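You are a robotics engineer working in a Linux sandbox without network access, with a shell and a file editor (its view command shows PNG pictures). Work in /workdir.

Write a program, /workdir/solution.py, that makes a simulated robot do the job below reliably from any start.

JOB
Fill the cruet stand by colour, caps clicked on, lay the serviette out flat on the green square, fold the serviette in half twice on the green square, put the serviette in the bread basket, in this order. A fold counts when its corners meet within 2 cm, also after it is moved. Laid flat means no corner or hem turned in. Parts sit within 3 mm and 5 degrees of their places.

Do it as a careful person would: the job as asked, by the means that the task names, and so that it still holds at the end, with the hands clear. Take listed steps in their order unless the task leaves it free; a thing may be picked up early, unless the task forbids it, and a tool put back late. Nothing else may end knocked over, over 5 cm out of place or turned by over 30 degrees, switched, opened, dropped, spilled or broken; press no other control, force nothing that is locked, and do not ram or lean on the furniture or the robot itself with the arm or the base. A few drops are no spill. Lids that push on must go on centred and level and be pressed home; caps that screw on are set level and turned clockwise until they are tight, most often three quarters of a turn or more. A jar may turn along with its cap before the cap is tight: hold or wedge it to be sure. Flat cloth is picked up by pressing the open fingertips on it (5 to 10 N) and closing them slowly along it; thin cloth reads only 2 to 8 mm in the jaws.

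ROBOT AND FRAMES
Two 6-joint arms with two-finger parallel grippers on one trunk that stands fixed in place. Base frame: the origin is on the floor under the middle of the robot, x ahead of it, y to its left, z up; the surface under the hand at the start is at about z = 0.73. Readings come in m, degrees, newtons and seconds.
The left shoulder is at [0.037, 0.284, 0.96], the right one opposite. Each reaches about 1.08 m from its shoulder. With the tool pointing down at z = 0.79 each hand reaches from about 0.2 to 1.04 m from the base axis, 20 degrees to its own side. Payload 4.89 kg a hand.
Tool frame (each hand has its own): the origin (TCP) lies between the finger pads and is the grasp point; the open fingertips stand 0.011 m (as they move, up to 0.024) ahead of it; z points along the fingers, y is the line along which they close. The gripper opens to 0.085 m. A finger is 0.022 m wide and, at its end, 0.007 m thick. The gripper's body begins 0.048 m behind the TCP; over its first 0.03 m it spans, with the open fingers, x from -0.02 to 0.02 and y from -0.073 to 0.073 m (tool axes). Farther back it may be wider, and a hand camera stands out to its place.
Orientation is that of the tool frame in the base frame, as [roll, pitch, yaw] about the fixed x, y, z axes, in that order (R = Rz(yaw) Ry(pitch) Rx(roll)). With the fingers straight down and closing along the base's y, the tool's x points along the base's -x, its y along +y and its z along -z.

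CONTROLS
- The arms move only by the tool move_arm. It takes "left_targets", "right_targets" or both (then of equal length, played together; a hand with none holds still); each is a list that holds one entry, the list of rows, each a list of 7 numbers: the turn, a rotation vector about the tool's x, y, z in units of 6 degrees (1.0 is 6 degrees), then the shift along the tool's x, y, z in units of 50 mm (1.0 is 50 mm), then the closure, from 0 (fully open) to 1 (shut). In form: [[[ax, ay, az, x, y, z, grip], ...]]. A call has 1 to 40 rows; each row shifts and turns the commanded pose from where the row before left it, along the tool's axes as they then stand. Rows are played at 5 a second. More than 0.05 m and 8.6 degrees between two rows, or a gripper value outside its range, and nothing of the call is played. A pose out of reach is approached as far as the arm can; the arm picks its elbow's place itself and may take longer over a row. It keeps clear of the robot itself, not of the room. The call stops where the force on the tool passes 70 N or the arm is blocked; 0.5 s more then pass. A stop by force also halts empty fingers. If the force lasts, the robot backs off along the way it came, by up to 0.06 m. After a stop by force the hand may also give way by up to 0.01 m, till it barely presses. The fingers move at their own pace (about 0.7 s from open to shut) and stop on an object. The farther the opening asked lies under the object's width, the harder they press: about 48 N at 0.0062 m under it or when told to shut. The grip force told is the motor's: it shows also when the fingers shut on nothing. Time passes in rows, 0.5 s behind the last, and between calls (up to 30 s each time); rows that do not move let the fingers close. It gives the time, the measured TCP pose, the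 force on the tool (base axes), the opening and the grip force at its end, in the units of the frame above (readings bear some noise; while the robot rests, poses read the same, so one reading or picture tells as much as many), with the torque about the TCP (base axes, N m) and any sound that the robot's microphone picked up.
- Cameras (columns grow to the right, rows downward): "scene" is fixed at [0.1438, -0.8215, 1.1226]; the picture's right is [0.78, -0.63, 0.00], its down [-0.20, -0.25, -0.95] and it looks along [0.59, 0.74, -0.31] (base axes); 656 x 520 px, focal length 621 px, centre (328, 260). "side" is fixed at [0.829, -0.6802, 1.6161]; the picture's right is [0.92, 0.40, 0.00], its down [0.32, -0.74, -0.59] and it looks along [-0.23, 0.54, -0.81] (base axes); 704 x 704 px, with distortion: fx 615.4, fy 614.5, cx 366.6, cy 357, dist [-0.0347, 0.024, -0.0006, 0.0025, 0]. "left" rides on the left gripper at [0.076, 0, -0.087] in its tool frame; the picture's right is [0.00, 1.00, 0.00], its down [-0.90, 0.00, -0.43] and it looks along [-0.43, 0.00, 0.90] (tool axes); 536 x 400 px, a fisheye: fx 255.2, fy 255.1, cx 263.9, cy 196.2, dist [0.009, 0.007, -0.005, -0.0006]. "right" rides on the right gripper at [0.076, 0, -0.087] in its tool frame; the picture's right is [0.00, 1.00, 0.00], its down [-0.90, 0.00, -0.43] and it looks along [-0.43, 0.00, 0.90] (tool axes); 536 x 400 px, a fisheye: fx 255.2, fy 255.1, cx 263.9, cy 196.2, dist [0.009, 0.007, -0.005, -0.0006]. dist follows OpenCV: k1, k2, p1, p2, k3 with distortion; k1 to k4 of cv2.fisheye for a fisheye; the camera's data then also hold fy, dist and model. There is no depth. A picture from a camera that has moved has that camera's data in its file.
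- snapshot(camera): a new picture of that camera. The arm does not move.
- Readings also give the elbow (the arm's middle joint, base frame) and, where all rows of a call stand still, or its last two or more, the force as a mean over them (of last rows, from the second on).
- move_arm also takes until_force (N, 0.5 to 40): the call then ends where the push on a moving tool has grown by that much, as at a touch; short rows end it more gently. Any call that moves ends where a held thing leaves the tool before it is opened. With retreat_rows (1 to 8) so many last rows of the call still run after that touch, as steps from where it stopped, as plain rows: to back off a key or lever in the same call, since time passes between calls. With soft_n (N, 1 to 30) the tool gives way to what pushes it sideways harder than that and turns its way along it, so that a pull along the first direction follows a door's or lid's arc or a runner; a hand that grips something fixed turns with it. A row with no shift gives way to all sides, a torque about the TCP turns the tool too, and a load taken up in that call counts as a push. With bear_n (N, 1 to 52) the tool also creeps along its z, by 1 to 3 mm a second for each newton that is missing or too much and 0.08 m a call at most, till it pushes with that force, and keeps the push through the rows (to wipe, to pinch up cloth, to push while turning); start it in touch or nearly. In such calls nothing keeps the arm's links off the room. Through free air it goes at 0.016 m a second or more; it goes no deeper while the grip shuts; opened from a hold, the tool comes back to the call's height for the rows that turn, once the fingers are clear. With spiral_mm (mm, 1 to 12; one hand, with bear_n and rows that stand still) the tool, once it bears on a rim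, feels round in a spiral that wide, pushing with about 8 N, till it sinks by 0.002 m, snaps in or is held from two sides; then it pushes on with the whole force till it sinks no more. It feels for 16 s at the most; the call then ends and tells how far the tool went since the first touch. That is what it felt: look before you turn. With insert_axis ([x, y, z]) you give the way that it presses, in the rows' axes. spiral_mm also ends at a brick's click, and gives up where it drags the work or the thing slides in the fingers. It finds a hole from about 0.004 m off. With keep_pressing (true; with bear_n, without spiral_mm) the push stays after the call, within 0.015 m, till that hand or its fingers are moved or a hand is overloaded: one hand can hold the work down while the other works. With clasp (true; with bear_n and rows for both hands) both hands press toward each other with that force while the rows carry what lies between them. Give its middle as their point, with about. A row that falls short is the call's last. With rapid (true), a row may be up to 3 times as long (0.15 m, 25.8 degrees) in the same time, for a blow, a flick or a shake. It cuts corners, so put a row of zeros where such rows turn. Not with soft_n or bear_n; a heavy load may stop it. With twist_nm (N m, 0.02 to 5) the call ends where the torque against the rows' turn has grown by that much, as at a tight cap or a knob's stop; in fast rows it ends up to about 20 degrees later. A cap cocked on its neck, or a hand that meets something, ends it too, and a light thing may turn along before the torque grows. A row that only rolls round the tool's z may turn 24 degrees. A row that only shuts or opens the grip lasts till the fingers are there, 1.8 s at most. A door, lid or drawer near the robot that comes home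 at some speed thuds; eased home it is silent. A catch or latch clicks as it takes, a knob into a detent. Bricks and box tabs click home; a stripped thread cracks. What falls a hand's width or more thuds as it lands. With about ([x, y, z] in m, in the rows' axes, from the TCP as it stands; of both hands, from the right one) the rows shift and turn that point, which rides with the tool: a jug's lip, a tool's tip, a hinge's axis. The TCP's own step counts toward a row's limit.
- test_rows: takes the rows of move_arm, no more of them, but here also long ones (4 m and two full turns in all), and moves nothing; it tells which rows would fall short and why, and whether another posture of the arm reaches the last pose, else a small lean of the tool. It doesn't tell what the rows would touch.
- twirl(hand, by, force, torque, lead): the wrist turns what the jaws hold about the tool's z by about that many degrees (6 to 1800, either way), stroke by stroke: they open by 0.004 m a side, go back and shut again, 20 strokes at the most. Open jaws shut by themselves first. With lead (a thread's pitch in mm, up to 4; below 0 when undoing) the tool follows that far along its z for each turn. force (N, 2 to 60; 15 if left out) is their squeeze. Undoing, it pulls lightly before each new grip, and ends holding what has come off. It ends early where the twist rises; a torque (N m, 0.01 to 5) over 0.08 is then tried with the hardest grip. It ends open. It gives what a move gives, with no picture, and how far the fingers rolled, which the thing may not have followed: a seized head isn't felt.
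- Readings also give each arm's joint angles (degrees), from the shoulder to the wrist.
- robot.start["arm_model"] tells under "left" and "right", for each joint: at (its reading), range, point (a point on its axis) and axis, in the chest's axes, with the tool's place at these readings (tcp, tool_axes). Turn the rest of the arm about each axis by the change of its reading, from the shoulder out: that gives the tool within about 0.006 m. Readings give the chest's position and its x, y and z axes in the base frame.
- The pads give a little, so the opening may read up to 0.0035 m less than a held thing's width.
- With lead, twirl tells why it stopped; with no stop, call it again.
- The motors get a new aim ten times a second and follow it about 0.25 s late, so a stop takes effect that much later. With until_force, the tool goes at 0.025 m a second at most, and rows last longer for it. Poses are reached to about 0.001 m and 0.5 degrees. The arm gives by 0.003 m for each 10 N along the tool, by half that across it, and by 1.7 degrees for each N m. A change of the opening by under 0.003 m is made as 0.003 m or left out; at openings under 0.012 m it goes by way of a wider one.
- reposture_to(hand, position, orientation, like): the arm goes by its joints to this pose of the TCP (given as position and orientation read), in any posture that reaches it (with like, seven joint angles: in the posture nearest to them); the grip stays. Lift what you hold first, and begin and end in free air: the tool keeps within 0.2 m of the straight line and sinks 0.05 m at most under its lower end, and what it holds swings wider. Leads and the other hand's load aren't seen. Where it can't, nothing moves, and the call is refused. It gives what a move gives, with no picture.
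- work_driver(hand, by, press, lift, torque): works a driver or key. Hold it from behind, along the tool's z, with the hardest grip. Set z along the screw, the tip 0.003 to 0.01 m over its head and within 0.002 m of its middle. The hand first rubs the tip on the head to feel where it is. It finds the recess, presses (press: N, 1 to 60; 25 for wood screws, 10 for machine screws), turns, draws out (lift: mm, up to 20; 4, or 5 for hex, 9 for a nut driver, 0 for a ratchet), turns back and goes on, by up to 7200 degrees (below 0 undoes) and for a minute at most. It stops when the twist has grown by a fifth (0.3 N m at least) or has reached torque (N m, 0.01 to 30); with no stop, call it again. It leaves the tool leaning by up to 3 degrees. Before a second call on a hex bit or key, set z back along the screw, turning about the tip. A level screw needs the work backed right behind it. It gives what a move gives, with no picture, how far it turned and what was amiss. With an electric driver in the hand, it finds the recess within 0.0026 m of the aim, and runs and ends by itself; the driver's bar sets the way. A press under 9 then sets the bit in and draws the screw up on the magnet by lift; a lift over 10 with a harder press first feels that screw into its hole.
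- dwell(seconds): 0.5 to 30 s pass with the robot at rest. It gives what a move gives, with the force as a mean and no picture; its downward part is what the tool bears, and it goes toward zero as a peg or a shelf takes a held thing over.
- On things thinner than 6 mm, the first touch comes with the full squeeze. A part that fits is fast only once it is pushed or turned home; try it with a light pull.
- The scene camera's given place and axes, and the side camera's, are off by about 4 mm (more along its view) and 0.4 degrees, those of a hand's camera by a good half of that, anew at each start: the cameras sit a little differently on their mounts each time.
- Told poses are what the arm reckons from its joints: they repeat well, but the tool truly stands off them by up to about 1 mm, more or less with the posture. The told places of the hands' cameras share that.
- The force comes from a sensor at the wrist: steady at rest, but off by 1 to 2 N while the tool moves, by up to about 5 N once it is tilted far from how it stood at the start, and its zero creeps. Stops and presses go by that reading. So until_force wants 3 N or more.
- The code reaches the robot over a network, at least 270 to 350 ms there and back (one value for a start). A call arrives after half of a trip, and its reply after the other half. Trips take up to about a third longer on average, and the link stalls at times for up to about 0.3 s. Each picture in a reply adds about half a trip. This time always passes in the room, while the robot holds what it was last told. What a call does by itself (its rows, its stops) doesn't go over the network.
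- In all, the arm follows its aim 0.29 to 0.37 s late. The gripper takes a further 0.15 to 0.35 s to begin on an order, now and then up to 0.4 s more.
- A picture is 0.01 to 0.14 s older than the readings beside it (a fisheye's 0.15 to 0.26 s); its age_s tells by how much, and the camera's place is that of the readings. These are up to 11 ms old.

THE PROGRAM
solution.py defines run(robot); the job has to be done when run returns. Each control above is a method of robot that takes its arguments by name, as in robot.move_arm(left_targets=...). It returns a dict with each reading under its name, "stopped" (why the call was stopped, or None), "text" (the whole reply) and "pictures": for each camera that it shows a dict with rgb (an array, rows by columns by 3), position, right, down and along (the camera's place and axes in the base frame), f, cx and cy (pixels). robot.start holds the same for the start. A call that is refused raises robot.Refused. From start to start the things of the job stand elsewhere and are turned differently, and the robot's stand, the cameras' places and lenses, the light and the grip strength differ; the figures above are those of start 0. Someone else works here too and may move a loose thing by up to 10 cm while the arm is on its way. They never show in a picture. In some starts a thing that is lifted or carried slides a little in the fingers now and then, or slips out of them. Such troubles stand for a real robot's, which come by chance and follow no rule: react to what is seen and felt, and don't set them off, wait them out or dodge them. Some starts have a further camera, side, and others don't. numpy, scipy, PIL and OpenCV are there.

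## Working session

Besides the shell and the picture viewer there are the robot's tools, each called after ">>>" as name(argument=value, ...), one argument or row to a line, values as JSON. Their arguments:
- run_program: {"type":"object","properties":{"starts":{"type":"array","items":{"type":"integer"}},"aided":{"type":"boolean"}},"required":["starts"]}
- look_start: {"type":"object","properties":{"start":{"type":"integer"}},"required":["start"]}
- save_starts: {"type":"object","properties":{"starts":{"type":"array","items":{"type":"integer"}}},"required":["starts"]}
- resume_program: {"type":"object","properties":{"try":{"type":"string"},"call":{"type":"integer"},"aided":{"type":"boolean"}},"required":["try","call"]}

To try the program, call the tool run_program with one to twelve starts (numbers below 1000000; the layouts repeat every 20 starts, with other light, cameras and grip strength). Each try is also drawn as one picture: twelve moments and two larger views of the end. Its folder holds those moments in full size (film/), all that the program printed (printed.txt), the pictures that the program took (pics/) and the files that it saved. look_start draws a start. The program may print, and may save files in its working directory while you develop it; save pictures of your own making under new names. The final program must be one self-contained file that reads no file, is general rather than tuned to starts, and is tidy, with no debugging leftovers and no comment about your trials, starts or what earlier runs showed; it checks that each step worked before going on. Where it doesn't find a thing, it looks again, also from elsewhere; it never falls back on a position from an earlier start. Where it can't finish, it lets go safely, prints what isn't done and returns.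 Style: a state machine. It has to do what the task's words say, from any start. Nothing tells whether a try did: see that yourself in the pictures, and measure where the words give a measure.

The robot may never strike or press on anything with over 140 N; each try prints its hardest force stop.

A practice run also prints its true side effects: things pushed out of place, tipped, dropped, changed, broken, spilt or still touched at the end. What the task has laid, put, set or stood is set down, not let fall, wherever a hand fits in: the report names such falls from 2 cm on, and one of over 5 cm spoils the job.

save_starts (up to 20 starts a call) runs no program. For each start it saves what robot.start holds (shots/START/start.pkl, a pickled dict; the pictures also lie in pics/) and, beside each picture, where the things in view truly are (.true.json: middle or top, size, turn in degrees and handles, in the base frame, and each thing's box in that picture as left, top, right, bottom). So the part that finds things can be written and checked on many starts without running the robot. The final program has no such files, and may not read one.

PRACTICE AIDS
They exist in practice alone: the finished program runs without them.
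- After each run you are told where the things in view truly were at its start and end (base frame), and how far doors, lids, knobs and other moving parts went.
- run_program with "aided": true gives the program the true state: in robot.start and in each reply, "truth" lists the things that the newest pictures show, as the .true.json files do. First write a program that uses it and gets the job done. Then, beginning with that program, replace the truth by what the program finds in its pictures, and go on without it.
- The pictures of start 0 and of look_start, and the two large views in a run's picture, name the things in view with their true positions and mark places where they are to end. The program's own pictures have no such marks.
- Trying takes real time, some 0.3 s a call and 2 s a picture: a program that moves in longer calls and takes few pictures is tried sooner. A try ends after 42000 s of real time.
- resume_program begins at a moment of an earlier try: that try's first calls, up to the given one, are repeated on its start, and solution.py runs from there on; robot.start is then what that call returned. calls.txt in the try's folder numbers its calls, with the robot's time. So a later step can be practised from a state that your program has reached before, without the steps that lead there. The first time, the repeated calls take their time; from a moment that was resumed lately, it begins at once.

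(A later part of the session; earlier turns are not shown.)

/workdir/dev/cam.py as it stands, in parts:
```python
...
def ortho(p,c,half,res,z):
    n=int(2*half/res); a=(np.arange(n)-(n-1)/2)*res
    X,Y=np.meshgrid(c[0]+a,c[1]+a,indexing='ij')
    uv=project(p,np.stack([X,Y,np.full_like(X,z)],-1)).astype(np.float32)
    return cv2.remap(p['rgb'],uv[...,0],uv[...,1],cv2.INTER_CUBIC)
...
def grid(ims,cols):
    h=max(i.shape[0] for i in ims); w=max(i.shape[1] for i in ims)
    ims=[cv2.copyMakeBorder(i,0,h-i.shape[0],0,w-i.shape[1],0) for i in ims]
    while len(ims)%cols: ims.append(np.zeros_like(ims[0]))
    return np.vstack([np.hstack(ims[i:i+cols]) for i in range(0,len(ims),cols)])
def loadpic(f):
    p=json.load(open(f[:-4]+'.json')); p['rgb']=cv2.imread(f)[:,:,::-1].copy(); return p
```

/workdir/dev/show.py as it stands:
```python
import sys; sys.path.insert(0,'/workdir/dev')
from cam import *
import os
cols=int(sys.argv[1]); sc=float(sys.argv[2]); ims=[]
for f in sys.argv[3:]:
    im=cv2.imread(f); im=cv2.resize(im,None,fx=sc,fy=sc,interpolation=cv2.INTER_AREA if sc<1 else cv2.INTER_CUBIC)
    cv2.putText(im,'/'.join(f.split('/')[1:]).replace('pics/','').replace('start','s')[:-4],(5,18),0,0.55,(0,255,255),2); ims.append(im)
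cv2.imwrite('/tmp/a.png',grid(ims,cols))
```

>>> run_program(
  starts=[0,4,6,2,18],
  aided=true,
)

```text
start 0: the program ran to its end; ended at 106 s after 64 calls; force stops 0; side effects: none; picture: runs/003_start0/film.png
truly, at the start (base frame, m): cruet stand middle [0.687, -0.315, 0.742], turned -85.0 degrees; oil cruet middle [0.572, -0.446, 0.78], turned 171.0 degrees; vinegar cruet middle [0.581, -0.212, 0.78], turned -50.0 degrees; salt cruet middle [0.6, -0.296, 0.757], turned -78.0 degrees; pepper cruet middle [0.602, -0.362, 0.757], turned -83.0 degrees; oil cap middle [0.52, -0.246, 0.739], turned -112.0 degrees; vinegar cap middle [0.54, -0.332, 0.739], turned -131.0 degrees; salt cap middle [0.514, -0.39, 0.739], turned 83.0 degrees; pepper cap middle [0.551, -0.1, 0.739], turned 47.0 degrees; serviette middle [0.697, 0.045, 0.748], its own corners [[0.68, 0.114, 0.731], [0.627, 0.055, 0.731], [0.745, -0.075, 0.731], [0.783, 0.071, 0.731]], 28% lying open; green square top [0.7, 0.35, 0.73], turned -90.0 degrees; basket top [0.853, -0.32, 0.734], turned -90.0 degrees
truly, at the end (base frame, m): cruet stand middle [0.688, -0.315, 0.742], turned -85.0 degrees; oil cruet middle [0.572, -0.446, 0.78], turned 171.0 degrees; vinegar cruet middle [0.686, -0.287, 0.788], turned -50.0 degrees; salt cruet middle [0.692, -0.351, 0.765], turned -78.0 degrees; pepper cruet middle [0.602, -0.362, 0.757], turned -83.0 degrees; oil cap middle [0.52, -0.246, 0.739], turned -112.0 degrees; vinegar cap middle [0.686, -0.287, 0.838], turned -131.0 degrees; salt cap middle [0.692, -0.351, 0.793], turned 83.0 degrees; pepper cap middle [0.551, -0.1, 0.739], turned 47.0 degrees; serviette middle [0.697, 0.045, 0.748], its own corners [[0.68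, 0.114, 0.731], [0.627, 0.055, 0.731], [0.745, -0.075, 0.731], [0.783, 0.071, 0.731]], 28% lying open; green square top [0.7, 0.35, 0.73], turned -90.0 degrees; basket top [0.853, -0.32, 0.734], turned -90.0 degrees; bread basket middle [0.853, -0.32, 0.75], turned -90.0 degrees; folded t-shirt middle [1.11, -0.326, 0.761], turned 91.0 degrees; folded t-shirt middle [1.1, -0.33, 0.74], turned 89.0 degrees
t position', 'chest axes', 'heard', 'truth', 'pictures'])
#56 snapshot real 3.2 sim 0.00 stop=None pics=['right'] taken
{'name': 'vinegar cap', 'centre': [0.687, -0.287, 0.838], 'size': [0.026, 0.026, 0.018], 'yaw': -131.0, 'tilt': 0, 'foot_top_z': [0.829, 0.847]} {'name': 'vinegar cruet', 'centre': [0.687, -0.287, 0.788], 'size': [0.04, 0.04, 0.1], 'yaw': -50.0, 'tilt': 0, 'foot_top_z': [0.738, 0.838]}
#57 move_arm real 10.7 sim 2.80 stop=None pics=[] r: [0.6868, -0.2877, 0.8571] F[0.7, -0.6, -0.3] w0.0396 gf0.1
#58 move_arm real 4.3 sim 1.10 stop=None pics=[] r: [0.6852, -0.2866, 0.8692] F[0.8, -1.4, -0.8] w0.0396 gf0.1
#59 move_arm real 6.9 sim 1.90 stop=None pics=[] r: [0.6854, -0.2865, 0.8729] F[-1.1, -0.3, 6.6] w0.0 gf38.1
#60 move_arm real 7.3 sim 1.50 stop=stopped in row 3 (right hand): the force on the tool changed by as much as was asked; the commanded pose now lies on the row's line, as far along as the tool got pics=[] r: [0.6856, -0.2865, 0.872] F[0.9, -0.2, -0.2] w0.0 gf38.5
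#61 move_arm real 13.2 sim 2.50 stop=None pics=[] r: [0.6875, -0.2863, 0.8703] F[-4.3, -0.8, 50.6] w0.0 gf38.0
clock: 103.7
left_position: [0.5895, 0.1948, 1.078]
left_orientation: [180.0, 0.1, -180.0]
left_ft_force: [-0.3, -0.3, 0.1]
left_mean force: [-0.23, -0.19, -0.04]
left_wrist_torque: [0.04, -0.04, 0.0]
left_grip_width: 0.0852
left_grip_force: 0.0
left_joint angles: [9.6, 9.9, 0.0, 88.8, 98.7, 90.0, 9.6]
left_elbow: [0.1309, 0.4011, 1.379]
right_position: [0.6875, -0.2863, 0.8703]
right_orientation: [179.1, 0.3, 95.0]
right_ft_force: [-4.3, -0.8, 50.6]
right_mean force: [-3.39, -0.47, 36.56]
right_wrist_torque: [0.12, 0.22, -0.01]
right_grip_width: 0.0
right_grip_force: 38.0
right_joint angles: [0.0, 28.5, 0.0, 96.2, 125.6, 90.2, 85.1]
right_elbow: [0.2631, -0.4131, 1.3331]
right joints allow a turn about the tool's z of: [90.0, -260.0]
chest position: [-0.0011, 0.0004, 0.96]
chest axes: [[1.0, 0.0, 0.0013], [0.0, 1.0, -0.0005], [-0.0013, 0.0005, 1.0]]
#62 move_arm real 7.3 sim 1.70 stop=None pics=[] r: [0.6839, -0.2869, 0.8765] F[1.1, -0.6, -0.2] w0.0499 gf0.0
#63 snapshot real 2.6 sim 0.00 stop=None pics=['right'] taken
{'name': 'vinegar cap', 'centre': [0.686, -0.287, 0.838], 'size': [0.026, 0.026, 0.018], 'yaw': -131.0, 'tilt': 0, 'foot_top_z': [0.829, 0.847]} {'name': 'vinegar cruet', 'centre': [0.686, -0.287, 0.788], 'size': [0.04, 0.04, 0.1], 'yaw': -50.0, 'tilt': 0, 'foot_top_z': [0.738, 0.838]}
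#64 snapshot real 2.8 sim 0.00 stop=None pics=['scene'] taken

start 4: the program ran to its end; ended at 107 s after 64 calls; force stops 0; side effects: none; picture: runs/003_start4/film.png
truly, at the start (base frame, m): cruet stand middle [0.59, -0.396, 0.742], turned 83.0 degrees; oil cruet middle [0.478, -0.477, 0.78], turned -74.0 degrees; vinegar cruet middle [0.465, -0.205, 0.78], turned -88.0 degrees; salt cruet middle [0.505, -0.348, 0.757], turned -90.0 degrees; pepper cruet middle [0.461, -0.405, 0.757], turned -81.0 degrees; oil cap middle [0.492, -0.282, 0.739], turned -63.0 degrees; vinegar cap middle [0.416, -0.305, 0.739], turned 122.0 degrees; salt cap middle [0.414, -0.464, 0.739], turned -101.0 degrees; pepper cap middle [0.448, -0.147, 0.739], turned 120.0 degrees; serviette middle [0.513, -0.049, 0.746], its own corners [[0.515, 0.013, 0.73], [0.445, -0.025, 0.731], [0.518, -0.181, 0.731], [0.615, -0.102, 0.731]], 30% lying open; green square top [0.6, 0.3, 0.73], turned -90.0 degrees; basket top [0.753, -0.37, 0.734], turned -90.0 degrees; bread basket middle [0.753, -0.37, 0.75], turned -90.0 degrees
truly, at the end (base frame, m): cruet stand middle [0.59, -0.396, 0.742], turned 83.0 degrees; oil cruet middle [0.581, -0.489, 0.788], turned -74.0 degrees; vinegar cruet middle [0.465, -0.205, 0.78], turned -88.0 degrees; salt cruet middle [0.505, -0.348, 0.757], turned -90.0 degrees; pepper cruet middle [0.602, -0.301, 0.765], turned -83.0 degrees; oil cap middle [0.581, -0.489, 0.838], turned -64.0 degrees; vinegar cap middle [0.416, -0.305, 0.739], turned 122.0 degrees; salt cap middle [0.414, -0.464, 0.739], turned -101.0 degrees; pepper cap middle [0.602, -0.301, 0.793], turned 115.0 degrees; serviette middle [0.513, -0.049, 0.746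], its own corners [[0.515, 0.013, 0.73], [0.445, -0.025, 0.731], [0.518, -0.181, 0.731], [0.615, -0.102, 0.731]], 30% lying open; green square top [0.6, 0.3, 0.73], turned -90.0 degrees; basket top [0.753, -0.37, 0.734], turned -90.0 degrees; bread basket middle [0.753, -0.37, 0.75], turned -90.0 degrees
tool's z of", 'chest position', 'chest axes', 'heard', 'truth', 'pictures'])
#56 snapshot real 3.4 sim 0.00 stop=None pics=['right'] taken
{'name': 'oil cap', 'centre': [0.581, -0.488, 0.838], 'size': [0.026, 0.026, 0.018], 'yaw': -64.0, 'tilt': 0, 'foot_top_z': [0.829, 0.847]} {'name': 'oil cruet', 'centre': [0.58, -0.488, 0.788], 'size': [0.04, 0.04, 0.1], 'yaw': -74.0, 'tilt': 0, 'foot_top_z': [0.738, 0.838]}
#57 move_arm real 11.6 sim 2.90 stop=None pics=[] r: [0.581, -0.4886, 0.8617] F[-0.5, -0.5, 0.0] w0.0403 gf0.1
#58 move_arm real 4.4 sim 1.10 stop=None pics=[] r: [0.5795, -0.4873, 0.8702] F[0.4, -0.8, 0.0] w0.0403 gf0.1
#59 move_arm real 8.1 sim 2.00 stop=None pics=[] r: [0.58, -0.4875, 0.8727] F[0.6, -0.3, 6.4] w0.0 gf24.9
#60 move_arm real 7.3 sim 1.40 stop=stopped in row 3 (right hand): the force on the tool changed by as much as was asked; the commanded pose now lies on the row's line, as far along as the tool got pics=[] r: [0.5792, -0.4874, 0.872] F[-0.1, -0.7, -0.9] w0.0 gf24.9
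#61 move_arm real 13.2 sim 2.50 stop=None pics=[] r: [0.5811, -0.4876, 0.8704] F[-5.7, 2.1, 50.0] w0.0 gf24.6
clock: 104.5
left_position: [0.5505, 0.101, 0.9969]
left_orientation: [180.0, 0.1, -180.0]
left_ft_force: [0.5, -0.1, -0.3]
left_mean force: [0.5, -0.11, 0.04]
left_wrist_torque: [-0.01, 0.08, 0.0]
left_grip_width: 0.0851
left_grip_force: 0.1
left_joint angles: [19.9, 14.0, 0.0, 96.0, 110.0, 90.0, 19.9]
left_elbow: [0.1541, 0.3789, 1.3721]
right_position: [0.5811, -0.4876, 0.8704]
right_orientation: [-179.5, -0.2, -97.2]
right_ft_force: [-5.7, 2.1, 50.0]
right_mean force: [-4.2, 1.27, 37.98]
right_wrist_torque: [0.11, 0.04, 0.01]
right_grip_width: 0.0
right_grip_force: 24.6
right_joint angles: [-22.2, 15.4, 0.0, 115.9, 131.8, 90.1, -105.0]
right_elbow: [0.167, -0.4559, 1.3699]
right joints allow a turn about the tool's z of: [280.0, -70.0]
chest position: [-0.0008, 0.0008, 0.9601]
chest axes: [[1.0, 0.0, 0.0011], [0.0, 1.0, -0.0009], [-0.0011, 0.0009, 1.0]]
#62 move_arm real 7.1 sim 1.80 stop=None pics=[] r: [0.578, -0.4871, 0.8782] F[0.3, -0.9, 0.4] w0.0505 gf0.1
#63 snapshot real 2.6 sim 0.00 stop=None pics=['right'] taken
{'name': 'oil cap', 'centre': [0.581, -0.489, 0.838], 'size': [0.026, 0.026, 0.018], 'yaw': -64.0, 'tilt': 0, 'foot_top_z': [0.829, 0.847]} {'name': 'oil cruet', 'centre': [0.581, -0.489, 0.788], 'size': [0.04, 0.04, 0.1], 'yaw': -74.0, 'tilt': 0, 'foot_top_z': [0.738, 0.838]}
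#64 snapshot real 2.6 sim 0.00 stop=None pics=['scene'] taken

start 6: the program ran to its end; ended at 92 s after 24 calls; force stops 0; side effects: none; picture: runs/003_start6/film.png
truly, at the start (base frame, m): cruet stand middle [0.595, -0.428, 0.742], turned -93.0 degrees; oil cruet middle [0.502, -0.518, 0.78], turned 84.0 degrees; vinegar cruet middle [0.5, -0.297, 0.78], turned -91.0 degrees; salt cruet middle [0.506, -0.378, 0.757], turned 110.0 degrees; pepper cruet middle [0.482, -0.454, 0.757], turned -108.0 degrees; oil cap middle [0.45, -0.362, 0.739], turned -65.0 degrees; vinegar cap middle [0.4, -0.486, 0.739], turned 48.0 degrees; salt cap middle [0.392, -0.54, 0.739], turned -14.0 degrees; pepper cap middle [0.446, -0.202, 0.739], turned 38.0 degrees; serviette middle [0.571, -0.112, 0.746], its own corners [[0.562, -0.04, 0.73], [0.495, -0.11, 0.731], [0.567, -0.246, 0.731], [0.692, -0.115, 0.731]], 34% lying open; green square top [0.6, 0.25, 0.73], turned -90.0 degrees; basket top [0.753, -0.428, 0.734], turned -91.0 degrees
truly, at the end (base frame, m): cruet stand middle [0.595, -0.428, 0.742], turned -93.0 degrees; oil cruet middle [0.502, -0.518, 0.78], turned 84.0 degrees; vinegar cruet middle [0.501, -0.297, 0.78], turned -91.0 degrees; salt cruet middle [0.506, -0.378, 0.757], turned 110.0 degrees; pepper cruet middle [0.482, -0.454, 0.757], turned -108.0 degrees; oil cap middle [0.45, -0.362, 0.739], turned -65.0 degrees; vinegar cap middle [0.4, -0.486, 0.739], turned 48.0 degrees; salt cap middle [0.392, -0.54, 0.739], turned -14.0 degrees; pepper cap middle [0.446, -0.202, 0.739], turned 38.0 degrees; serviette middle [0.49, 0.264, 0.742], its own corners [[0.508, 0.388, 0.735], [0.565, 0.301, 0.734], [0.582, 0.245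, 0.743], [0.484, 0.133, 0.739]], 31% lying open; green square top [0.6, 0.25, 0.73], turned -90.0 degrees; basket top [0.753, -0.428, 0.734], turned -91.0 degrees
91, 0.731], [0.57, -0.002, 0.753], [0.49, -0.057, 0.737], [0.539, -0.258, 0.731]], 'top_z': 0.782, 'own_corners': [[0.562, -0.04, 0.73], [0.495, -0.109, 0.731], [0.553, -0.255, 0.731], [0.693, -0.106, 0.731]], 'lies_open': 0.36}
#13 move_arm real 19.8 sim 4.50 stop=None pics=[] l: [0.5679, -0.0674, 0.7613] F[-0.3, -0.7, 1.1] w0.0268 gf0.2 r: [0.6667, -0.1209, 0.7627] F[0.1, -0.7, 1.3] w0.0268 gf0.1
#14 move_arm real 370.9 sim 22.30 stop=None pics=[] l: [0.5688, -0.0678, 0.7583] F[-0.3, -1.6, 7.2] w0.0056 gf11.5 r: [0.6672, -0.1176, 0.7576] F[1.0, -1.0, 9.1] w0.0016 gf52.7
#15 move_arm real 82.2 sim 4.80 stop=None pics=[] l: [0.6986, 0.2698, 1.1174] F[1.1, -1.2, -0.3] w0.0028 gf52.5 r: [0.7014, 0.1893, 1.1162] F[0.2, -1.0, -0.5] w0.0016 gf53.0
#16 snapshot real 6.8 sim 0.00 stop=None pics=['left'] taken
#17 snapshot real 8.4 sim 0.00 stop=None pics=['scene'] taken
#18 move_arm real 38.4 sim 3.30 stop=stopped in row 8 (right hand): the force on the tool changed by as much as was asked; the commanded pose now lies on the row's line, as far along as the tool got pics=[] l: [0.6988, 0.2971, 1.1178] F[0.6, -2.8, -0.6] w0.0028 gf52.5 r: [0.7009, 0.1615, 1.1174] F[0.3, 0.2, 0.6] w0.0016 gf52.9
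#19 snapshot real 6.6 sim 0.00 stop=None pics=['scene'] taken
{'name': 'serviette', 'centre': [0.697, 0.264, 1.06], 'corners': [[0.711, 0.353, 1.076], [0.669, 0.348, 1.033], [0.687, 0.147, 1.032], [0.712, 0.136, 1.083]], 'top_z': 1.123, 'own_corners': [[0.69, 0.362, 1.025], [0.714, 0.286, 0.994], [0.69, 0.269, 0.926], [0.726, 0.171, 1.089]], 'lies_open': 0.15}
#20 move_arm real 110.4 sim 6.30 stop=None pics=[] l: [0.4592, 0.2954, 0.7636] F[2.2, -1.4, 3.2] w0.0028 gf53.0 r: [0.4596, 0.1653, 0.763] F[0.4, -0.3, 0.4] w0.0016 gf52.6
#21 snapshot real 8.6 sim 0.00 stop=None pics=['scene'] taken
#22 move_arm real 39.8 sim 3.10 stop=None pics=[] l: [0.4597, 0.2964, 0.7616] F[1.4, -1.6, 0.0] w0.03 gf0.2 r: [0.4596, 0.1652, 0.763] F[0.5, -0.4, 0.4] w0.0296 gf0.1
#23 move_arm real 22.1 sim 4.10 stop=None pics=[] l: [0.5984, 0.2507, 1.0013] F[-0.4, 0.7, 0.4] w0.03 gf0.1 r: [0.499, -0.0999, 0.9486] F[0.0, -0.4, 0.0] w0.0296 gf0.0
#24 snapshot real 3.3 sim 0.00 stop=None pics=['left'] taken
{'name': 'serviette', 'centre': [0.49, 0.264, 0.742], 'corners': [[0.508, 0.388, 0.735], [0.462, 0.366, 0.737], [0.443, 0.129, 0.736], [0.513, 0.145, 0.731]], 'top_z': 0.77, 'own_corners': [[0.508, 0.388, 0.735], [0.565, 0.301, 0.734], [0.582, 0.245, 0.743], [0.484, 0.133, 0.739]], 'lies_open': 0.31}

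start 2: the program ran to its end; ended at 33 s after 12 calls; force stops 0; side effects: none; picture: runs/003_start2/film.png
truly, at the start (base frame, m): cruet stand middle [0.695, -0.538, 0.742], turned -92.0 degrees; oil cruet middle [0.563, -0.619, 0.78], turned 42.0 degrees; vinegar cruet middle [0.61, -0.413, 0.78], turned -91.0 degrees; salt cruet middle [0.603, -0.481, 0.757], turned -111.0 degrees; pepper cruet middle [0.555, -0.543, 0.757], turned 14.0 degrees; oil cap middle [0.612, -0.537, 0.739], turned -120.0 degrees; vinegar cap middle [0.542, -0.388, 0.739], turned -100.0 degrees; salt cap middle [0.499, -0.615, 0.739], turned -14.0 degrees; pepper cap middle [0.516, -0.312, 0.739], turned 167.0 degrees; serviette middle [0.698, -0.195, 0.746], its own corners [[0.699, -0.14, 0.733], [0.633, -0.184, 0.731], [0.689, -0.316, 0.731], [0.784, -0.161, 0.731]], 32% lying open; green square top [0.7, 0.15, 0.73], turned -90.0 degrees; basket top [0.853, -0.52, 0.734], turned -90.0 degrees
truly, at the end (base frame, m): cruet stand middle [0.695, -0.538, 0.742], turned -92.0 degrees; oil cruet middle [0.563, -0.619, 0.78], turned 42.0 degrees; vinegar cruet middle [0.61, -0.413, 0.78], turned -91.0 degrees; salt cruet middle [0.603, -0.481, 0.757], turned -111.0 degrees; pepper cruet middle [0.555, -0.543, 0.757], turned 14.0 degrees; oil cap middle [0.612, -0.537, 0.739], turned -120.0 degrees; vinegar cap middle [0.542, -0.388, 0.739], turned -100.0 degrees; salt cap middle [0.499, -0.615, 0.739], turned -14.0 degrees; pepper cap middle [0.516, -0.312, 0.739], turned 167.0 degrees; serviette middle [0.713, -0.036, 0.739], its own corners [[0.834, -0.072, 0.731], [0.799, 0.031, 0.734], [0.574, -0.099, 0.731], [0.747, 0.026, 0.739]], 38% lying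 open; green square top [0.7, 0.15, 0.73], turned -90.0 degrees; basket top [0.853, -0.52, 0.734], turned -90.0 degrees
#1 move_arm real 18.7 sim 4.70 stop=None pics=[] l: [0.773, -0.1614, 0.7628] F[-0.3, -0.2, 0.4] w0.0284 gf0.1 r: [0.6862, -0.3136, 0.7621] F[0.4, 0.3, 0.2] w0.0281 gf0.0
#2 move_arm real 55.7 sim 4.40 stop=None pics=[] l: [0.7711, -0.1637, 0.756] F[-3.3, 1.7, 6.6] w0.0 gf35.6 r: [0.6877, -0.3119, 0.7586] F[0.8, 0.6, 5.9] w0.0016 gf40.8
#3 move_arm real 73.7 sim 4.80 stop=None pics=[] l: [0.8012, 0.2118, 1.1154] F[0.0, 0.0, 0.4] w0.0 gf32.8 r: [0.8005, 0.0473, 1.1153] F[0.5, 0.5, -0.3] w0.0016 gf40.8
#4 snapshot real 6.9 sim 0.00 stop=None pics=['left'] taken
#5 snapshot real 8.1 sim 0.00 stop=None pics=['scene'] taken
#6 move_arm real 80.0 sim 6.50 stop=None pics=[] l: [0.7991, 0.3013, 1.1192] F[0.0, -0.8, -0.2] w0.0 gf33.6 r: [0.8011, -0.0392, 1.1209] F[0.9, 0.6, 0.0] w0.0016 gf40.5
#7 snapshot real 6.7 sim 0.00 stop=None pics=['scene'] taken
{'name': 'serviette', 'centre': [0.806, -0.011, 0.941], 'corners': [[0.847, -0.048, 0.8], [0.801, 0.05, 0.84], [0.764, 0.033, 0.89], [0.796, -0.091, 1.066]], 'top_z': 1.105, 'own_corners': [[0.805, -0.056, 0.77], [0.817, 0.029, 0.828], [0.796, -0.091, 1.066], [0.841, -0.001, 0.903]], 'lies_open': 0.1}
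#8 move_arm real 82.2 sim 5.50 stop=None pics=[] l: [0.5606, 0.2974, 0.7616] F[0.3, -0.4, 0.2] w0.0 gf32.8 r: [0.5605, -0.0388, 0.7619] F[0.7, 0.8, -0.3] w0.0016 gf40.9
#9 snapshot real 7.2 sim 0.00 stop=None pics=['scene'] taken
#10 move_arm real 23.6 sim 2.10 stop=None pics=[] l: [0.561, 0.2975, 0.7618] F[0.3, -0.3, 0.6] w0.0301 gf0.1 r: [0.5608, -0.0388, 0.7621] F[0.4, 0.3, -0.2] w0.0295 gf0.0
#11 move_arm real 24.3 sim 4.00 stop=None pics=[] l: [0.6999, 0.1513, 1.0003] F[0.1, -0.3, 0.1] w0.0301 gf0.0 r: [0.5992, -0.2, 0.9506] F[0.1, 0.5, -0.4] w0.0295 gf0.2
#12 snapshot real 4.2 sim 0.00 stop=None pics=['left'] taken
{'name': 'serviette', 'centre': [0.713, -0.036, 0.739], 'corners': [[0.851, -0.112, 0.731], [0.799, 0.031, 0.734], [0.569, -0.013, 0.746], [0.574, -0.099, 0.731]], 'top_z': 0.768, 'own_corners': [[0.834, -0.072, 0.731], [0.799, 0.031, 0.734], [0.574, -0.099, 0.731], [0.747, 0.026, 0.739]], 'lies_open': 0.38}

start 18: the program ran to its end; ended at 34 s after 12 calls; force stops 0; side effects: none; picture: runs/003_start18/film.png
truly, at the start (base frame, m): cruet stand middle [0.586, -0.313, 0.742], turned -97.0 degrees; oil cruet middle [0.47, -0.45, 0.78], turned -58.0 degrees; vinegar cruet middle [0.419, -0.154, 0.78], turned 76.0 degrees; salt cruet middle [0.481, -0.242, 0.757], turned -83.0 degrees; pepper cruet middle [0.481, -0.309, 0.757], turned -92.0 degrees; oil cap middle [0.411, -0.315, 0.739], turned -37.0 degrees; vinegar cap middle [0.493, -0.359, 0.739], turned 61.0 degrees; salt cap middle [0.392, -0.414, 0.739], turned 79.0 degrees; pepper cap middle [0.415, -0.244, 0.739], turned 114.0 degrees; serviette middle [0.571, -0.003, 0.746], its own corners [[0.594, 0.06, 0.731], [0.504, 0.034, 0.733], [0.533, -0.123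, 0.731], [0.647, 0.004, 0.731]], 31% lying open; green square top [0.6, 0.35, 0.73], turned -90.0 degrees; basket top [0.753, -0.32, 0.734], turned -90.0 degrees; bread basket middle [0.753, -0.32, 0.75], turned -90.0 degrees
truly, at the end (base frame, m): cruet stand middle [0.586, -0.313, 0.742], turned -97.0 degrees; oil cruet middle [0.47, -0.45, 0.78], turned -58.0 degrees; vinegar cruet middle [0.419, -0.154, 0.78], turned 76.0 degrees; salt cruet middle [0.481, -0.242, 0.757], turned -83.0 degrees; pepper cruet middle [0.481, -0.309, 0.757], turned -92.0 degrees; oil cap middle [0.411, -0.315, 0.739], turned -37.0 degrees; vinegar cap middle [0.493, -0.359, 0.739], turned 61.0 degrees; salt cap middle [0.392, -0.414, 0.739], turned 79.0 degrees; pepper cap middle [0.415, -0.244, 0.739], turned 114.0 degrees; serviette middle [0.544, 0.337, 0.733], its own corners [[0.612, 0.521, 0.731], [0.675, 0.284, 0.731], [0.457, 0.147, 0.731], [0.556, 0.397, 0.735]], 74% lying open; green square top [0.6, 0.35, 0.73], turned -90.0 degrees; basket top [0.753, -0.32, 0.734], turned -90.0 degrees
#1 move_arm real 20.0 sim 5.00 stop=None pics=[] l: [0.6368, 0.0072, 0.7622] F[-0.1, -0.6, 0.6] w0.0279 gf0.1 r: [0.5314, -0.1197, 0.7619] F[-0.2, -0.3, 0.2] w0.0276 gf0.0
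#2 move_arm real 70.0 sim 5.00 stop=None pics=[] l: [0.6347, 0.0063, 0.7559] F[-2.8, 0.7, 7.1] w0.0011 gf29.8 r: [0.5329, -0.1184, 0.7579] F[0.8, -0.4, 4.3] w0.0021 gf29.8
#3 move_arm real 87.4 sim 5.00 stop=None pics=[] l: [0.6998, 0.4066, 1.1156] F[0.4, 0.5, -0.7] w0.0011 gf29.9 r: [0.7001, 0.2535, 1.1179] F[0.1, -0.4, -0.4] w0.0021 gf30.2
#4 snapshot real 12.5 sim 0.00 stop=None pics=['left'] taken
#5 snapshot real 12.2 sim 0.00 stop=None pics=['scene'] taken
#6 move_arm real 79.7 sim 5.70 stop=stopped in row 17 (left hand): the force on the tool changed by as much as was asked; the commanded pose now lies on the row's line, as far along as the tool got pics=[] l: [0.6995, 0.481, 1.1193] F[-0.4, -1.3, -0.1] w0.0011 gf29.5 r: [0.6989, 0.1789, 1.1196] F[0.1, 1.8, 0.2] w0.0021 gf29.6
#7 snapshot real 7.1 sim 0.00 stop=None pics=['scene'] taken
{'name': 'serviette', 'centre': [0.705, 0.329, 1.019], 'corners': [[0.722, 0.145, 1.058], [0.731, 0.48, 0.94], [0.708, 0.47, 1.097], [0.684, 0.176, 1.031]], 'top_z': 1.108, 'own_corners': [[0.731, 0.48, 0.94], [0.701, 0.282, 0.848], [0.722, 0.145, 1.058], [0.718, 0.382, 1.019]], 'lies_open': 0.11}
#8 move_arm real 78.2 sim 5.50 stop=None pics=[] l: [0.46, 0.4803, 0.7628] F[0.2, -1.7, -0.3] w0.0011 gf29.5 r: [0.4609, 0.1814, 0.7619] F[0.1, 1.7, 0.3] w0.0021 gf29.5
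#9 snapshot real 9.5 sim 0.00 stop=None pics=['scene'] taken
#10 move_arm real 35.7 sim 3.20 stop=None pics=[] l: [0.4601, 0.4801, 0.7626] F[-0.3, 0.2, -0.2] w0.0304 gf0.0 r: [0.4614, 0.1825, 0.7615] F[0.1, -1.0, 1.3] w0.03 gf0.0
#11 move_arm real 19.3 sim 4.00 stop=None pics=[] l: [0.5991, 0.3496, 0.9999] F[0.2, 0.0, -1.1] w0.0304 gf0.1 r: [0.4995, -0.0003, 0.9497] F[0.7, -0.7, -0.7] w0.03 gf0.0
#12 snapshot real 3.7 sim 0.00 stop=None pics=['left'] taken
{'name': 'serviette', 'centre': [0.544, 0.337, 0.733], 'corners': [[0.689, 0.258, 0.733], [0.612, 0.521, 0.731], [0.458, 0.46, 0.743], [0.457, 0.147, 0.731]], 'top_z': 0.745, 'own_corners': [[0.612, 0.521, 0.731], [0.675, 0.284, 0.731], [0.457, 0.147, 0.731], [0.556, 0.397, 0.735]], 'lies_open': 0.74}
```

```bash
cd /workdir; ls runs; for d in runs/*; do echo $d $(grep -o "real [0-9.]*" $d/printed.txt | awk '{s+=$2} END{print s}'); done
```

```text
002_start0
003_start0
003_start18
003_start2
003_start4
003_start6
runs/002_start0 187.5
runs/003_start0 450.6
runs/003_start18 435.3
runs/003_start2 391.3
runs/003_start4 467.9
runs/003_start6 1026.4
```

```bash
cd /workdir; grep -E "^#|^\{|heard|click" runs/003_start0/printed.txt | sed 's/ pics=\[\]//; s/stopped in row/ROW/; s/(right hand): the force on the tool changed.*got//' | grep -v snapshot | cut -c1-260; python3 dev/show.py 4 0.75 runs/003_start6/pics/0*[1-9]_{left,scene}.png runs/003_start6/pics/0[1-9]0_{left,scene}.png 2>/dev/null; ls runs/003_start6/pics/*.png runs/003_start18/pics/*.png; python3 dev/show.py 5 0.6 $(ls runs/003_start{6,18}/pics/*.png | grep -v 000_)
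```

```text
#1 move_arm real 8.2 sim 2.60 stop=None r: [0.6571, -0.2655, 0.9802] F[0.3, -1.0, -0.6] w0.0852 gf0.0
#3 move_arm real 12.9 sim 4.60 stop=None r: [0.6367, -0.314, 0.8997] F[0.3, -0.5, 0.2] w0.0852 gf0.1
#5 move_arm real 16.8 sim 5.70 stop=None r: [0.6376, -0.3157, 0.8998] F[1.0, 0.0, -0.5] w0.0852 gf0.0
#7 move_arm real 10.3 sim 3.60 stop=None r: [0.6376, -0.3156, 0.8998] F[0.7, 0.1, -0.7] w0.0852 gf0.1
#8 move_arm real 9.2 sim 3.10 stop=None r: [0.6004, -0.296, 0.8742] F[1.0, -0.2, 0.1] w0.0499 gf0.2
#10 move_arm real 5.7 sim 2.20 stop=None r: [0.5998, -0.2957, 0.7805] F[0.8, -1.0, 0.4] w0.0499 gf0.0
#11 move_arm real 6.0 sim 1.60 stop=None r: [0.5996, -0.2958, 0.7805] F[0.9, -0.7, 0.6] w0.0331 gf47.9
#12 move_arm real 10.4 sim 2.50 stop=None r: [0.6903, -0.3511, 0.8303] F[0.7, 0.0, -0.5] w0.0331 gf48.0
#14 move_arm real 6.1 sim 1.80 stop=None r: [0.6893, -0.3504, 0.8082] F[0.7, -0.4, 0.0] w0.0331 gf48.2
#15 move_arm real 11.3 sim 2.40 stop=ROW 8  r: [0.6906, -0.3509, 0.7886] F[0.4, -0.2, 0.0] w0.0331 gf47.9
#16 move_arm real 6.4 sim 1.50 stop=None r: [0.6906, -0.3509, 0.7886] F[0.7, -0.5, 0.0] w0.0475 gf0.0
#17 move_arm real 6.1 sim 1.50 stop=None r: [0.689, -0.3514, 0.8904] F[1.0, 0.0, -0.8] w0.0475 gf0.1
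{'name': 'salt cruet', 'centre': [0.691, -0.351, 0.766], 'size': [0.034, 0.034, 0.055], 'yaw': -78.0, 'tilt': 0, 'foot_top_z': [0.738, 0.793]} {'name': 'cruet stand', 'centre': [0.687, -0.315, 0.742], 'size': [0.256, 0.068, 0.024], 'yaw': -85.0, 'tilt': 0, 'fo
#19 move_arm real 7.5 sim 3.00 stop=None r: [0.5818, -0.2111, 0.8741] F[0.8, -0.9, -0.1] w0.0556 gf0.1
#21 move_arm real 5.5 sim 2.10 stop=None r: [0.581, -0.2125, 0.7961] F[0.6, -0.8, -0.3] w0.0556 gf0.0
#22 move_arm real 8.7 sim 2.20 stop=None r: [0.5813, -0.2123, 0.7959] F[0.4, -0.6, 0.9] w0.0396 gf47.3
#23 move_arm real 11.0 sim 2.70 stop=None r: [0.6847, -0.2884, 0.847] F[0.3, -1.1, -0.9] w0.0396 gf46.9
#25 move_arm real 6.0 sim 1.80 stop=None r: [0.6838, -0.2879, 0.823] F[1.2, -0.6, -0.9] w0.0396 gf46.9
#26 move_arm real 10.4 sim 2.30 stop=ROW 8  r: [0.6853, -0.288, 0.8038] F[0.8, -1.2, -0.3] w0.0396 gf47.0
#27 move_arm real 6.5 sim 1.50 stop=None r: [0.6853, -0.288, 0.8038] F[0.7, -0.7, -0.6] w0.0544 gf0.1
#28 move_arm real 5.5 sim 1.50 stop=None r: [0.6837, -0.288, 0.8902] F[1.3, 0.1, -0.8] w0.0544 gf0.2
{'name': 'vinegar cruet', 'centre': [0.685, -0.287, 0.788], 'size': [0.04, 0.04, 0.1], 'yaw': -50.0, 'tilt': 0, 'foot_top_z': [0.738, 0.838]} {'name': 'cruet stand', 'centre': [0.687, -0.315, 0.742], 'size': [0.256, 0.068, 0.024], 'yaw': -85.0, 'tilt': 0, 'foo
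#30 move_arm real 9.3 sim 3.40 stop=None r: [0.5139, -0.3898, 0.8193] F[1.0, 0.1, -0.1] w0.0475 gf0.1
#32 move_arm real 5.3 sim 1.90 stop=None r: [0.5141, -0.39, 0.7583] F[1.1, -0.6, 0.9] w0.0475 gf0.0
#33 move_arm real 5.4 sim 1.50 stop=None r: [0.514, -0.39, 0.7585] F[1.2, -0.6, 0.6] w0.0312 gf47.8
#34 move_arm real 14.1 sim 3.20 stop=None r: [0.6908, -0.3512, 0.8419] F[0.4, -0.4, 0.1] w0.0312 gf48.0
#36 move_arm real 5.4 sim 1.50 stop=None r: [0.6909, -0.3508, 0.8253] F[0.4, -0.6, -0.5] w0.0312 gf47.8
#37 move_arm real 10.5 sim 1.90 stop=ROW 5  r: [0.6906, -0.3512, 0.8204] F[0.9, 0.2, -0.6] w0.0312 gf47.3
#38 move_arm real 14.4 sim 2.50 stop=None r: [0.6918, -0.3512, 0.8121] F[-5.8, -2.0, 30.5] w0.0312 gf47.9 heard: snap
heard: snap
dict_keys(['stopped', 'text', 'clock', 'left_position', 'left_orientation', 'left_ft_force', 'left_mean force', 'left_wrist_torque', 'left_grip_width', 'left_grip_force', 'left_joint angles', 'left_elbow', 'right_position', 'right_orientation', 'right_ft_force
{'name': 'salt cap', 'centre': [0.692, -0.351, 0.793], 'size': [0.032, 0.032, 0.018], 'yaw': 83.0, 'tilt': 1, 'foot_top_z': [0.784, 0.802]} {'name': 'salt cruet', 'centre': [0.692, -0.351, 0.765], 'size': [0.034, 0.034, 0.055], 'yaw': -78.0, 'tilt': 1, 'foot_t
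#40 move_arm real 10.4 sim 2.80 stop=None r: [0.6922, -0.3512, 0.8125] F[1.0, -0.5, 0.1] w0.046 gf0.1
#41 move_arm real 3.2 sim 1.20 stop=None r: [0.6898, -0.3507, 0.8239] F[1.0, -1.3, -0.4] w0.046 gf0.0
#42 move_arm real 8.4 sim 2.30 stop=None r: [0.6898, -0.3509, 0.8269] F[-1.4, -0.4, 6.9] w0.0 gf38.6
#43 move_arm real 6.6 sim 1.40 stop=ROW 3  r: [0.6901, -0.3512, 0.8264] F[1.1, -0.1, -1.0] w0.0 gf38.9
#44 move_arm real 11.5 sim 2.50 stop=None r: [0.6915, -0.3509, 0.8253] F[-7.9, 0.1, 50.1] w0.0 gf38.3
#45 move_arm real 7.5 sim 2.00 stop=None r: [0.69, -0.3513, 0.8765] F[0.5, -0.7, -0.7] w0.0508 gf0.0
{'name': 'salt cap', 'centre': [0.692, -0.351, 0.793], 'size': [0.032, 0.032, 0.018], 'yaw': 83.0, 'tilt': 0, 'foot_top_z': [0.784, 0.802]} {'name': 'salt cruet', 'centre': [0.692, -0.351, 0.765], 'size': [0.034, 0.034, 0.055], 'yaw': -78.0, 'tilt': 0, 'foot_t
#47 move_arm real 6.8 sim 2.50 stop=None r: [0.5399, -0.3316, 0.8208] F[0.2, -0.6, 0.2] w0.0415 gf0.1
#49 move_arm real 5.3 sim 2.00 stop=None r: [0.5399, -0.3323, 0.7583] F[0.6, -0.9, 0.2] w0.0415 gf0.1
#50 move_arm real 6.0 sim 1.70 stop=None r: [0.54, -0.3324, 0.758] F[0.7, -0.6, 0.2] w0.026 gf48.0
#51 move_arm real 12.5 sim 2.70 stop=None r: [0.686, -0.2869, 0.8863] F[1.4, -0.1, -0.1] w0.026 gf48.0
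#53 move_arm real 5.4 sim 1.60 stop=None r: [0.686, -0.2868, 0.8704] F[1.1, -0.3, -0.1] w0.026 gf47.9
#54 move_arm real 11.5 sim 2.60 stop=ROW 9  r: [0.6862, -0.2873, 0.8583] F[0.2, -0.9, 1.3] w0.026 gf48.2
#55 move_arm real 15.2 sim 2.50 stop=None r: [0.6867, -0.2874, 0.8568] F[-3.5, -1.7, 28.9] w0.026 gf48.0 heard: snap
heard: snap
dict_keys(['stopped', 'text', 'clock', 'left_position', 'left_orientation', 'left_ft_force', 'left_mean force', 'left_wrist_torque', 'left_grip_width', 'left_grip_force', 'left_joint angles', 'left_elbow', 'right_position', 'right_orientation', 'right_ft_force
{'name': 'vinegar cap', 'centre': [0.687, -0.287, 0.838], 'size': [0.026, 0.026, 0.018], 'yaw': -131.0, 'tilt': 0, 'foot_top_z': [0.829, 0.847]} {'name': 'vinegar cruet', 'centre': [0.687, -0.287, 0.788], 'size': [0.04, 0.04, 0.1], 'yaw': -50.0, 'tilt': 0, 'fo
#57 move_arm real 10.7 sim 2.80 stop=None r: [0.6868, -0.2877, 0.8571] F[0.7, -0.6, -0.3] w0.0396 gf0.1
#58 move_arm real 4.3 sim 1.10 stop=None r: [0.6852, -0.2866, 0.8692] F[0.8, -1.4, -0.8] w0.0396 gf0.1
#59 move_arm real 6.9 sim 1.90 stop=None r: [0.6854, -0.2865, 0.8729] F[-1.1, -0.3, 6.6] w0.0 gf38.1
#60 move_arm real 7.3 sim 1.50 stop=ROW 3  r: [0.6856, -0.2865, 0.872] F[0.9, -0.2, -0.2] w0.0 gf38.5
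#61 move_arm real 13.2 sim 2.50 stop=None r: [0.6875, -0.2863, 0.8703] F[-4.3, -0.8, 50.6] w0.0 gf38.0
#62 move_arm real 7.3 sim 1.70 stop=None r: [0.6839, -0.2869, 0.8765] F[1.1, -0.6, -0.2] w0.0499 gf0.0
{'name': 'vinegar cap', 'centre': [0.686, -0.287, 0.838], 'size': [0.026, 0.026, 0.018], 'yaw': -131.0, 'tilt': 0, 'foot_top_z': [0.829, 0.847]} {'name': 'vinegar cruet', 'centre': [0.686, -0.287, 0.788], 'size': [0.04, 0.04, 0.1], 'yaw': -50.0, 'tilt': 0, 'fo
runs/003_start18/pics/000_left.png
runs/003_start18/pics/000_right.png
runs/003_start18/pics/000_scene.png
runs/003_start18/pics/000_side.png
runs/003_start18/pics/006_left.png
runs/003_start18/pics/007_scene.png
runs/003_start18/pics/009_scene.png
runs/003_start18/pics/012_scene.png
runs/003_start18/pics/016_left.png
runs/003_start6/pics/000_left.png
runs/003_start6/pics/000_right.png
runs/003_start6/pics/000_scene.png
runs/003_start6/pics/000_side.png
runs/003_start6/pics/005_left.png
runs/003_start6/pics/007_scene.png
runs/003_start6/pics/010_scene.png
runs/003_start6/pics/013_scene.png
runs/003_start6/pics/017_left.png
runs/003_start6/pics/022_left.png
runs/003_start6/pics/024_scene.png
runs/003_start6/pics/026_scene.png
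runs/003_start6/pics/029_scene.png
runs/003_start6/pics/033_left.png
```

View /tmp/a.png

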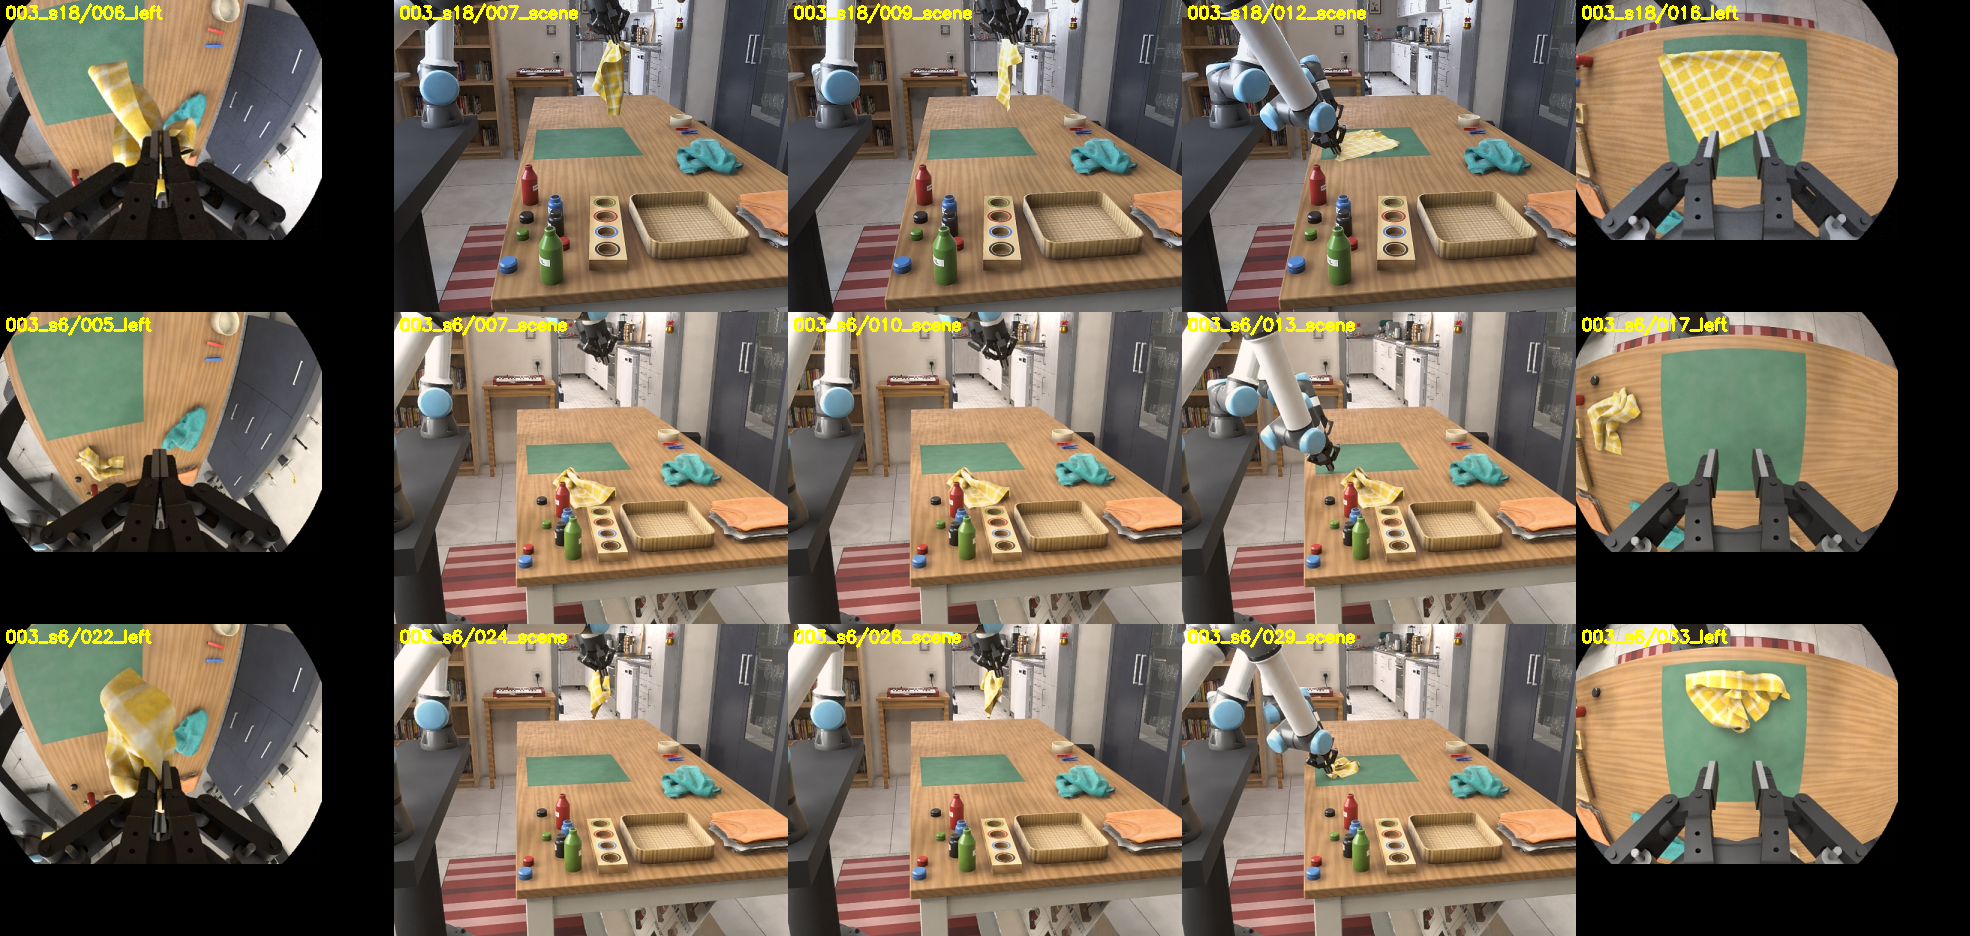

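```bash
cd /workdir; cat > /tmp/s.py <<'E'
import sys; sys.path.insert(0,'dev')
from cam import *
ims=[]
for f,c in [('runs/003_start18/pics/016_left.png',(0.6,0.35)),('runs/003_start6/pics/033_left.png',(0.6,0.25)),(sorted(glob.glob('runs/003_start2/pics/*left.png'))[-1],(0.7,0.0))]:
    ims.append(ortho(loadpic(f),c,0.23,0.00075,0.732)[:,:,::-1])
cv2.imwrite('/tmp/b.png',grid(ims,3))
E
python3 /tmp/s.py; python3 dev/show.py 4 0.9 $(ls runs/003_start4/pics/*right.png | grep -v 000_ | head -16)
```

```text
(no output)
```

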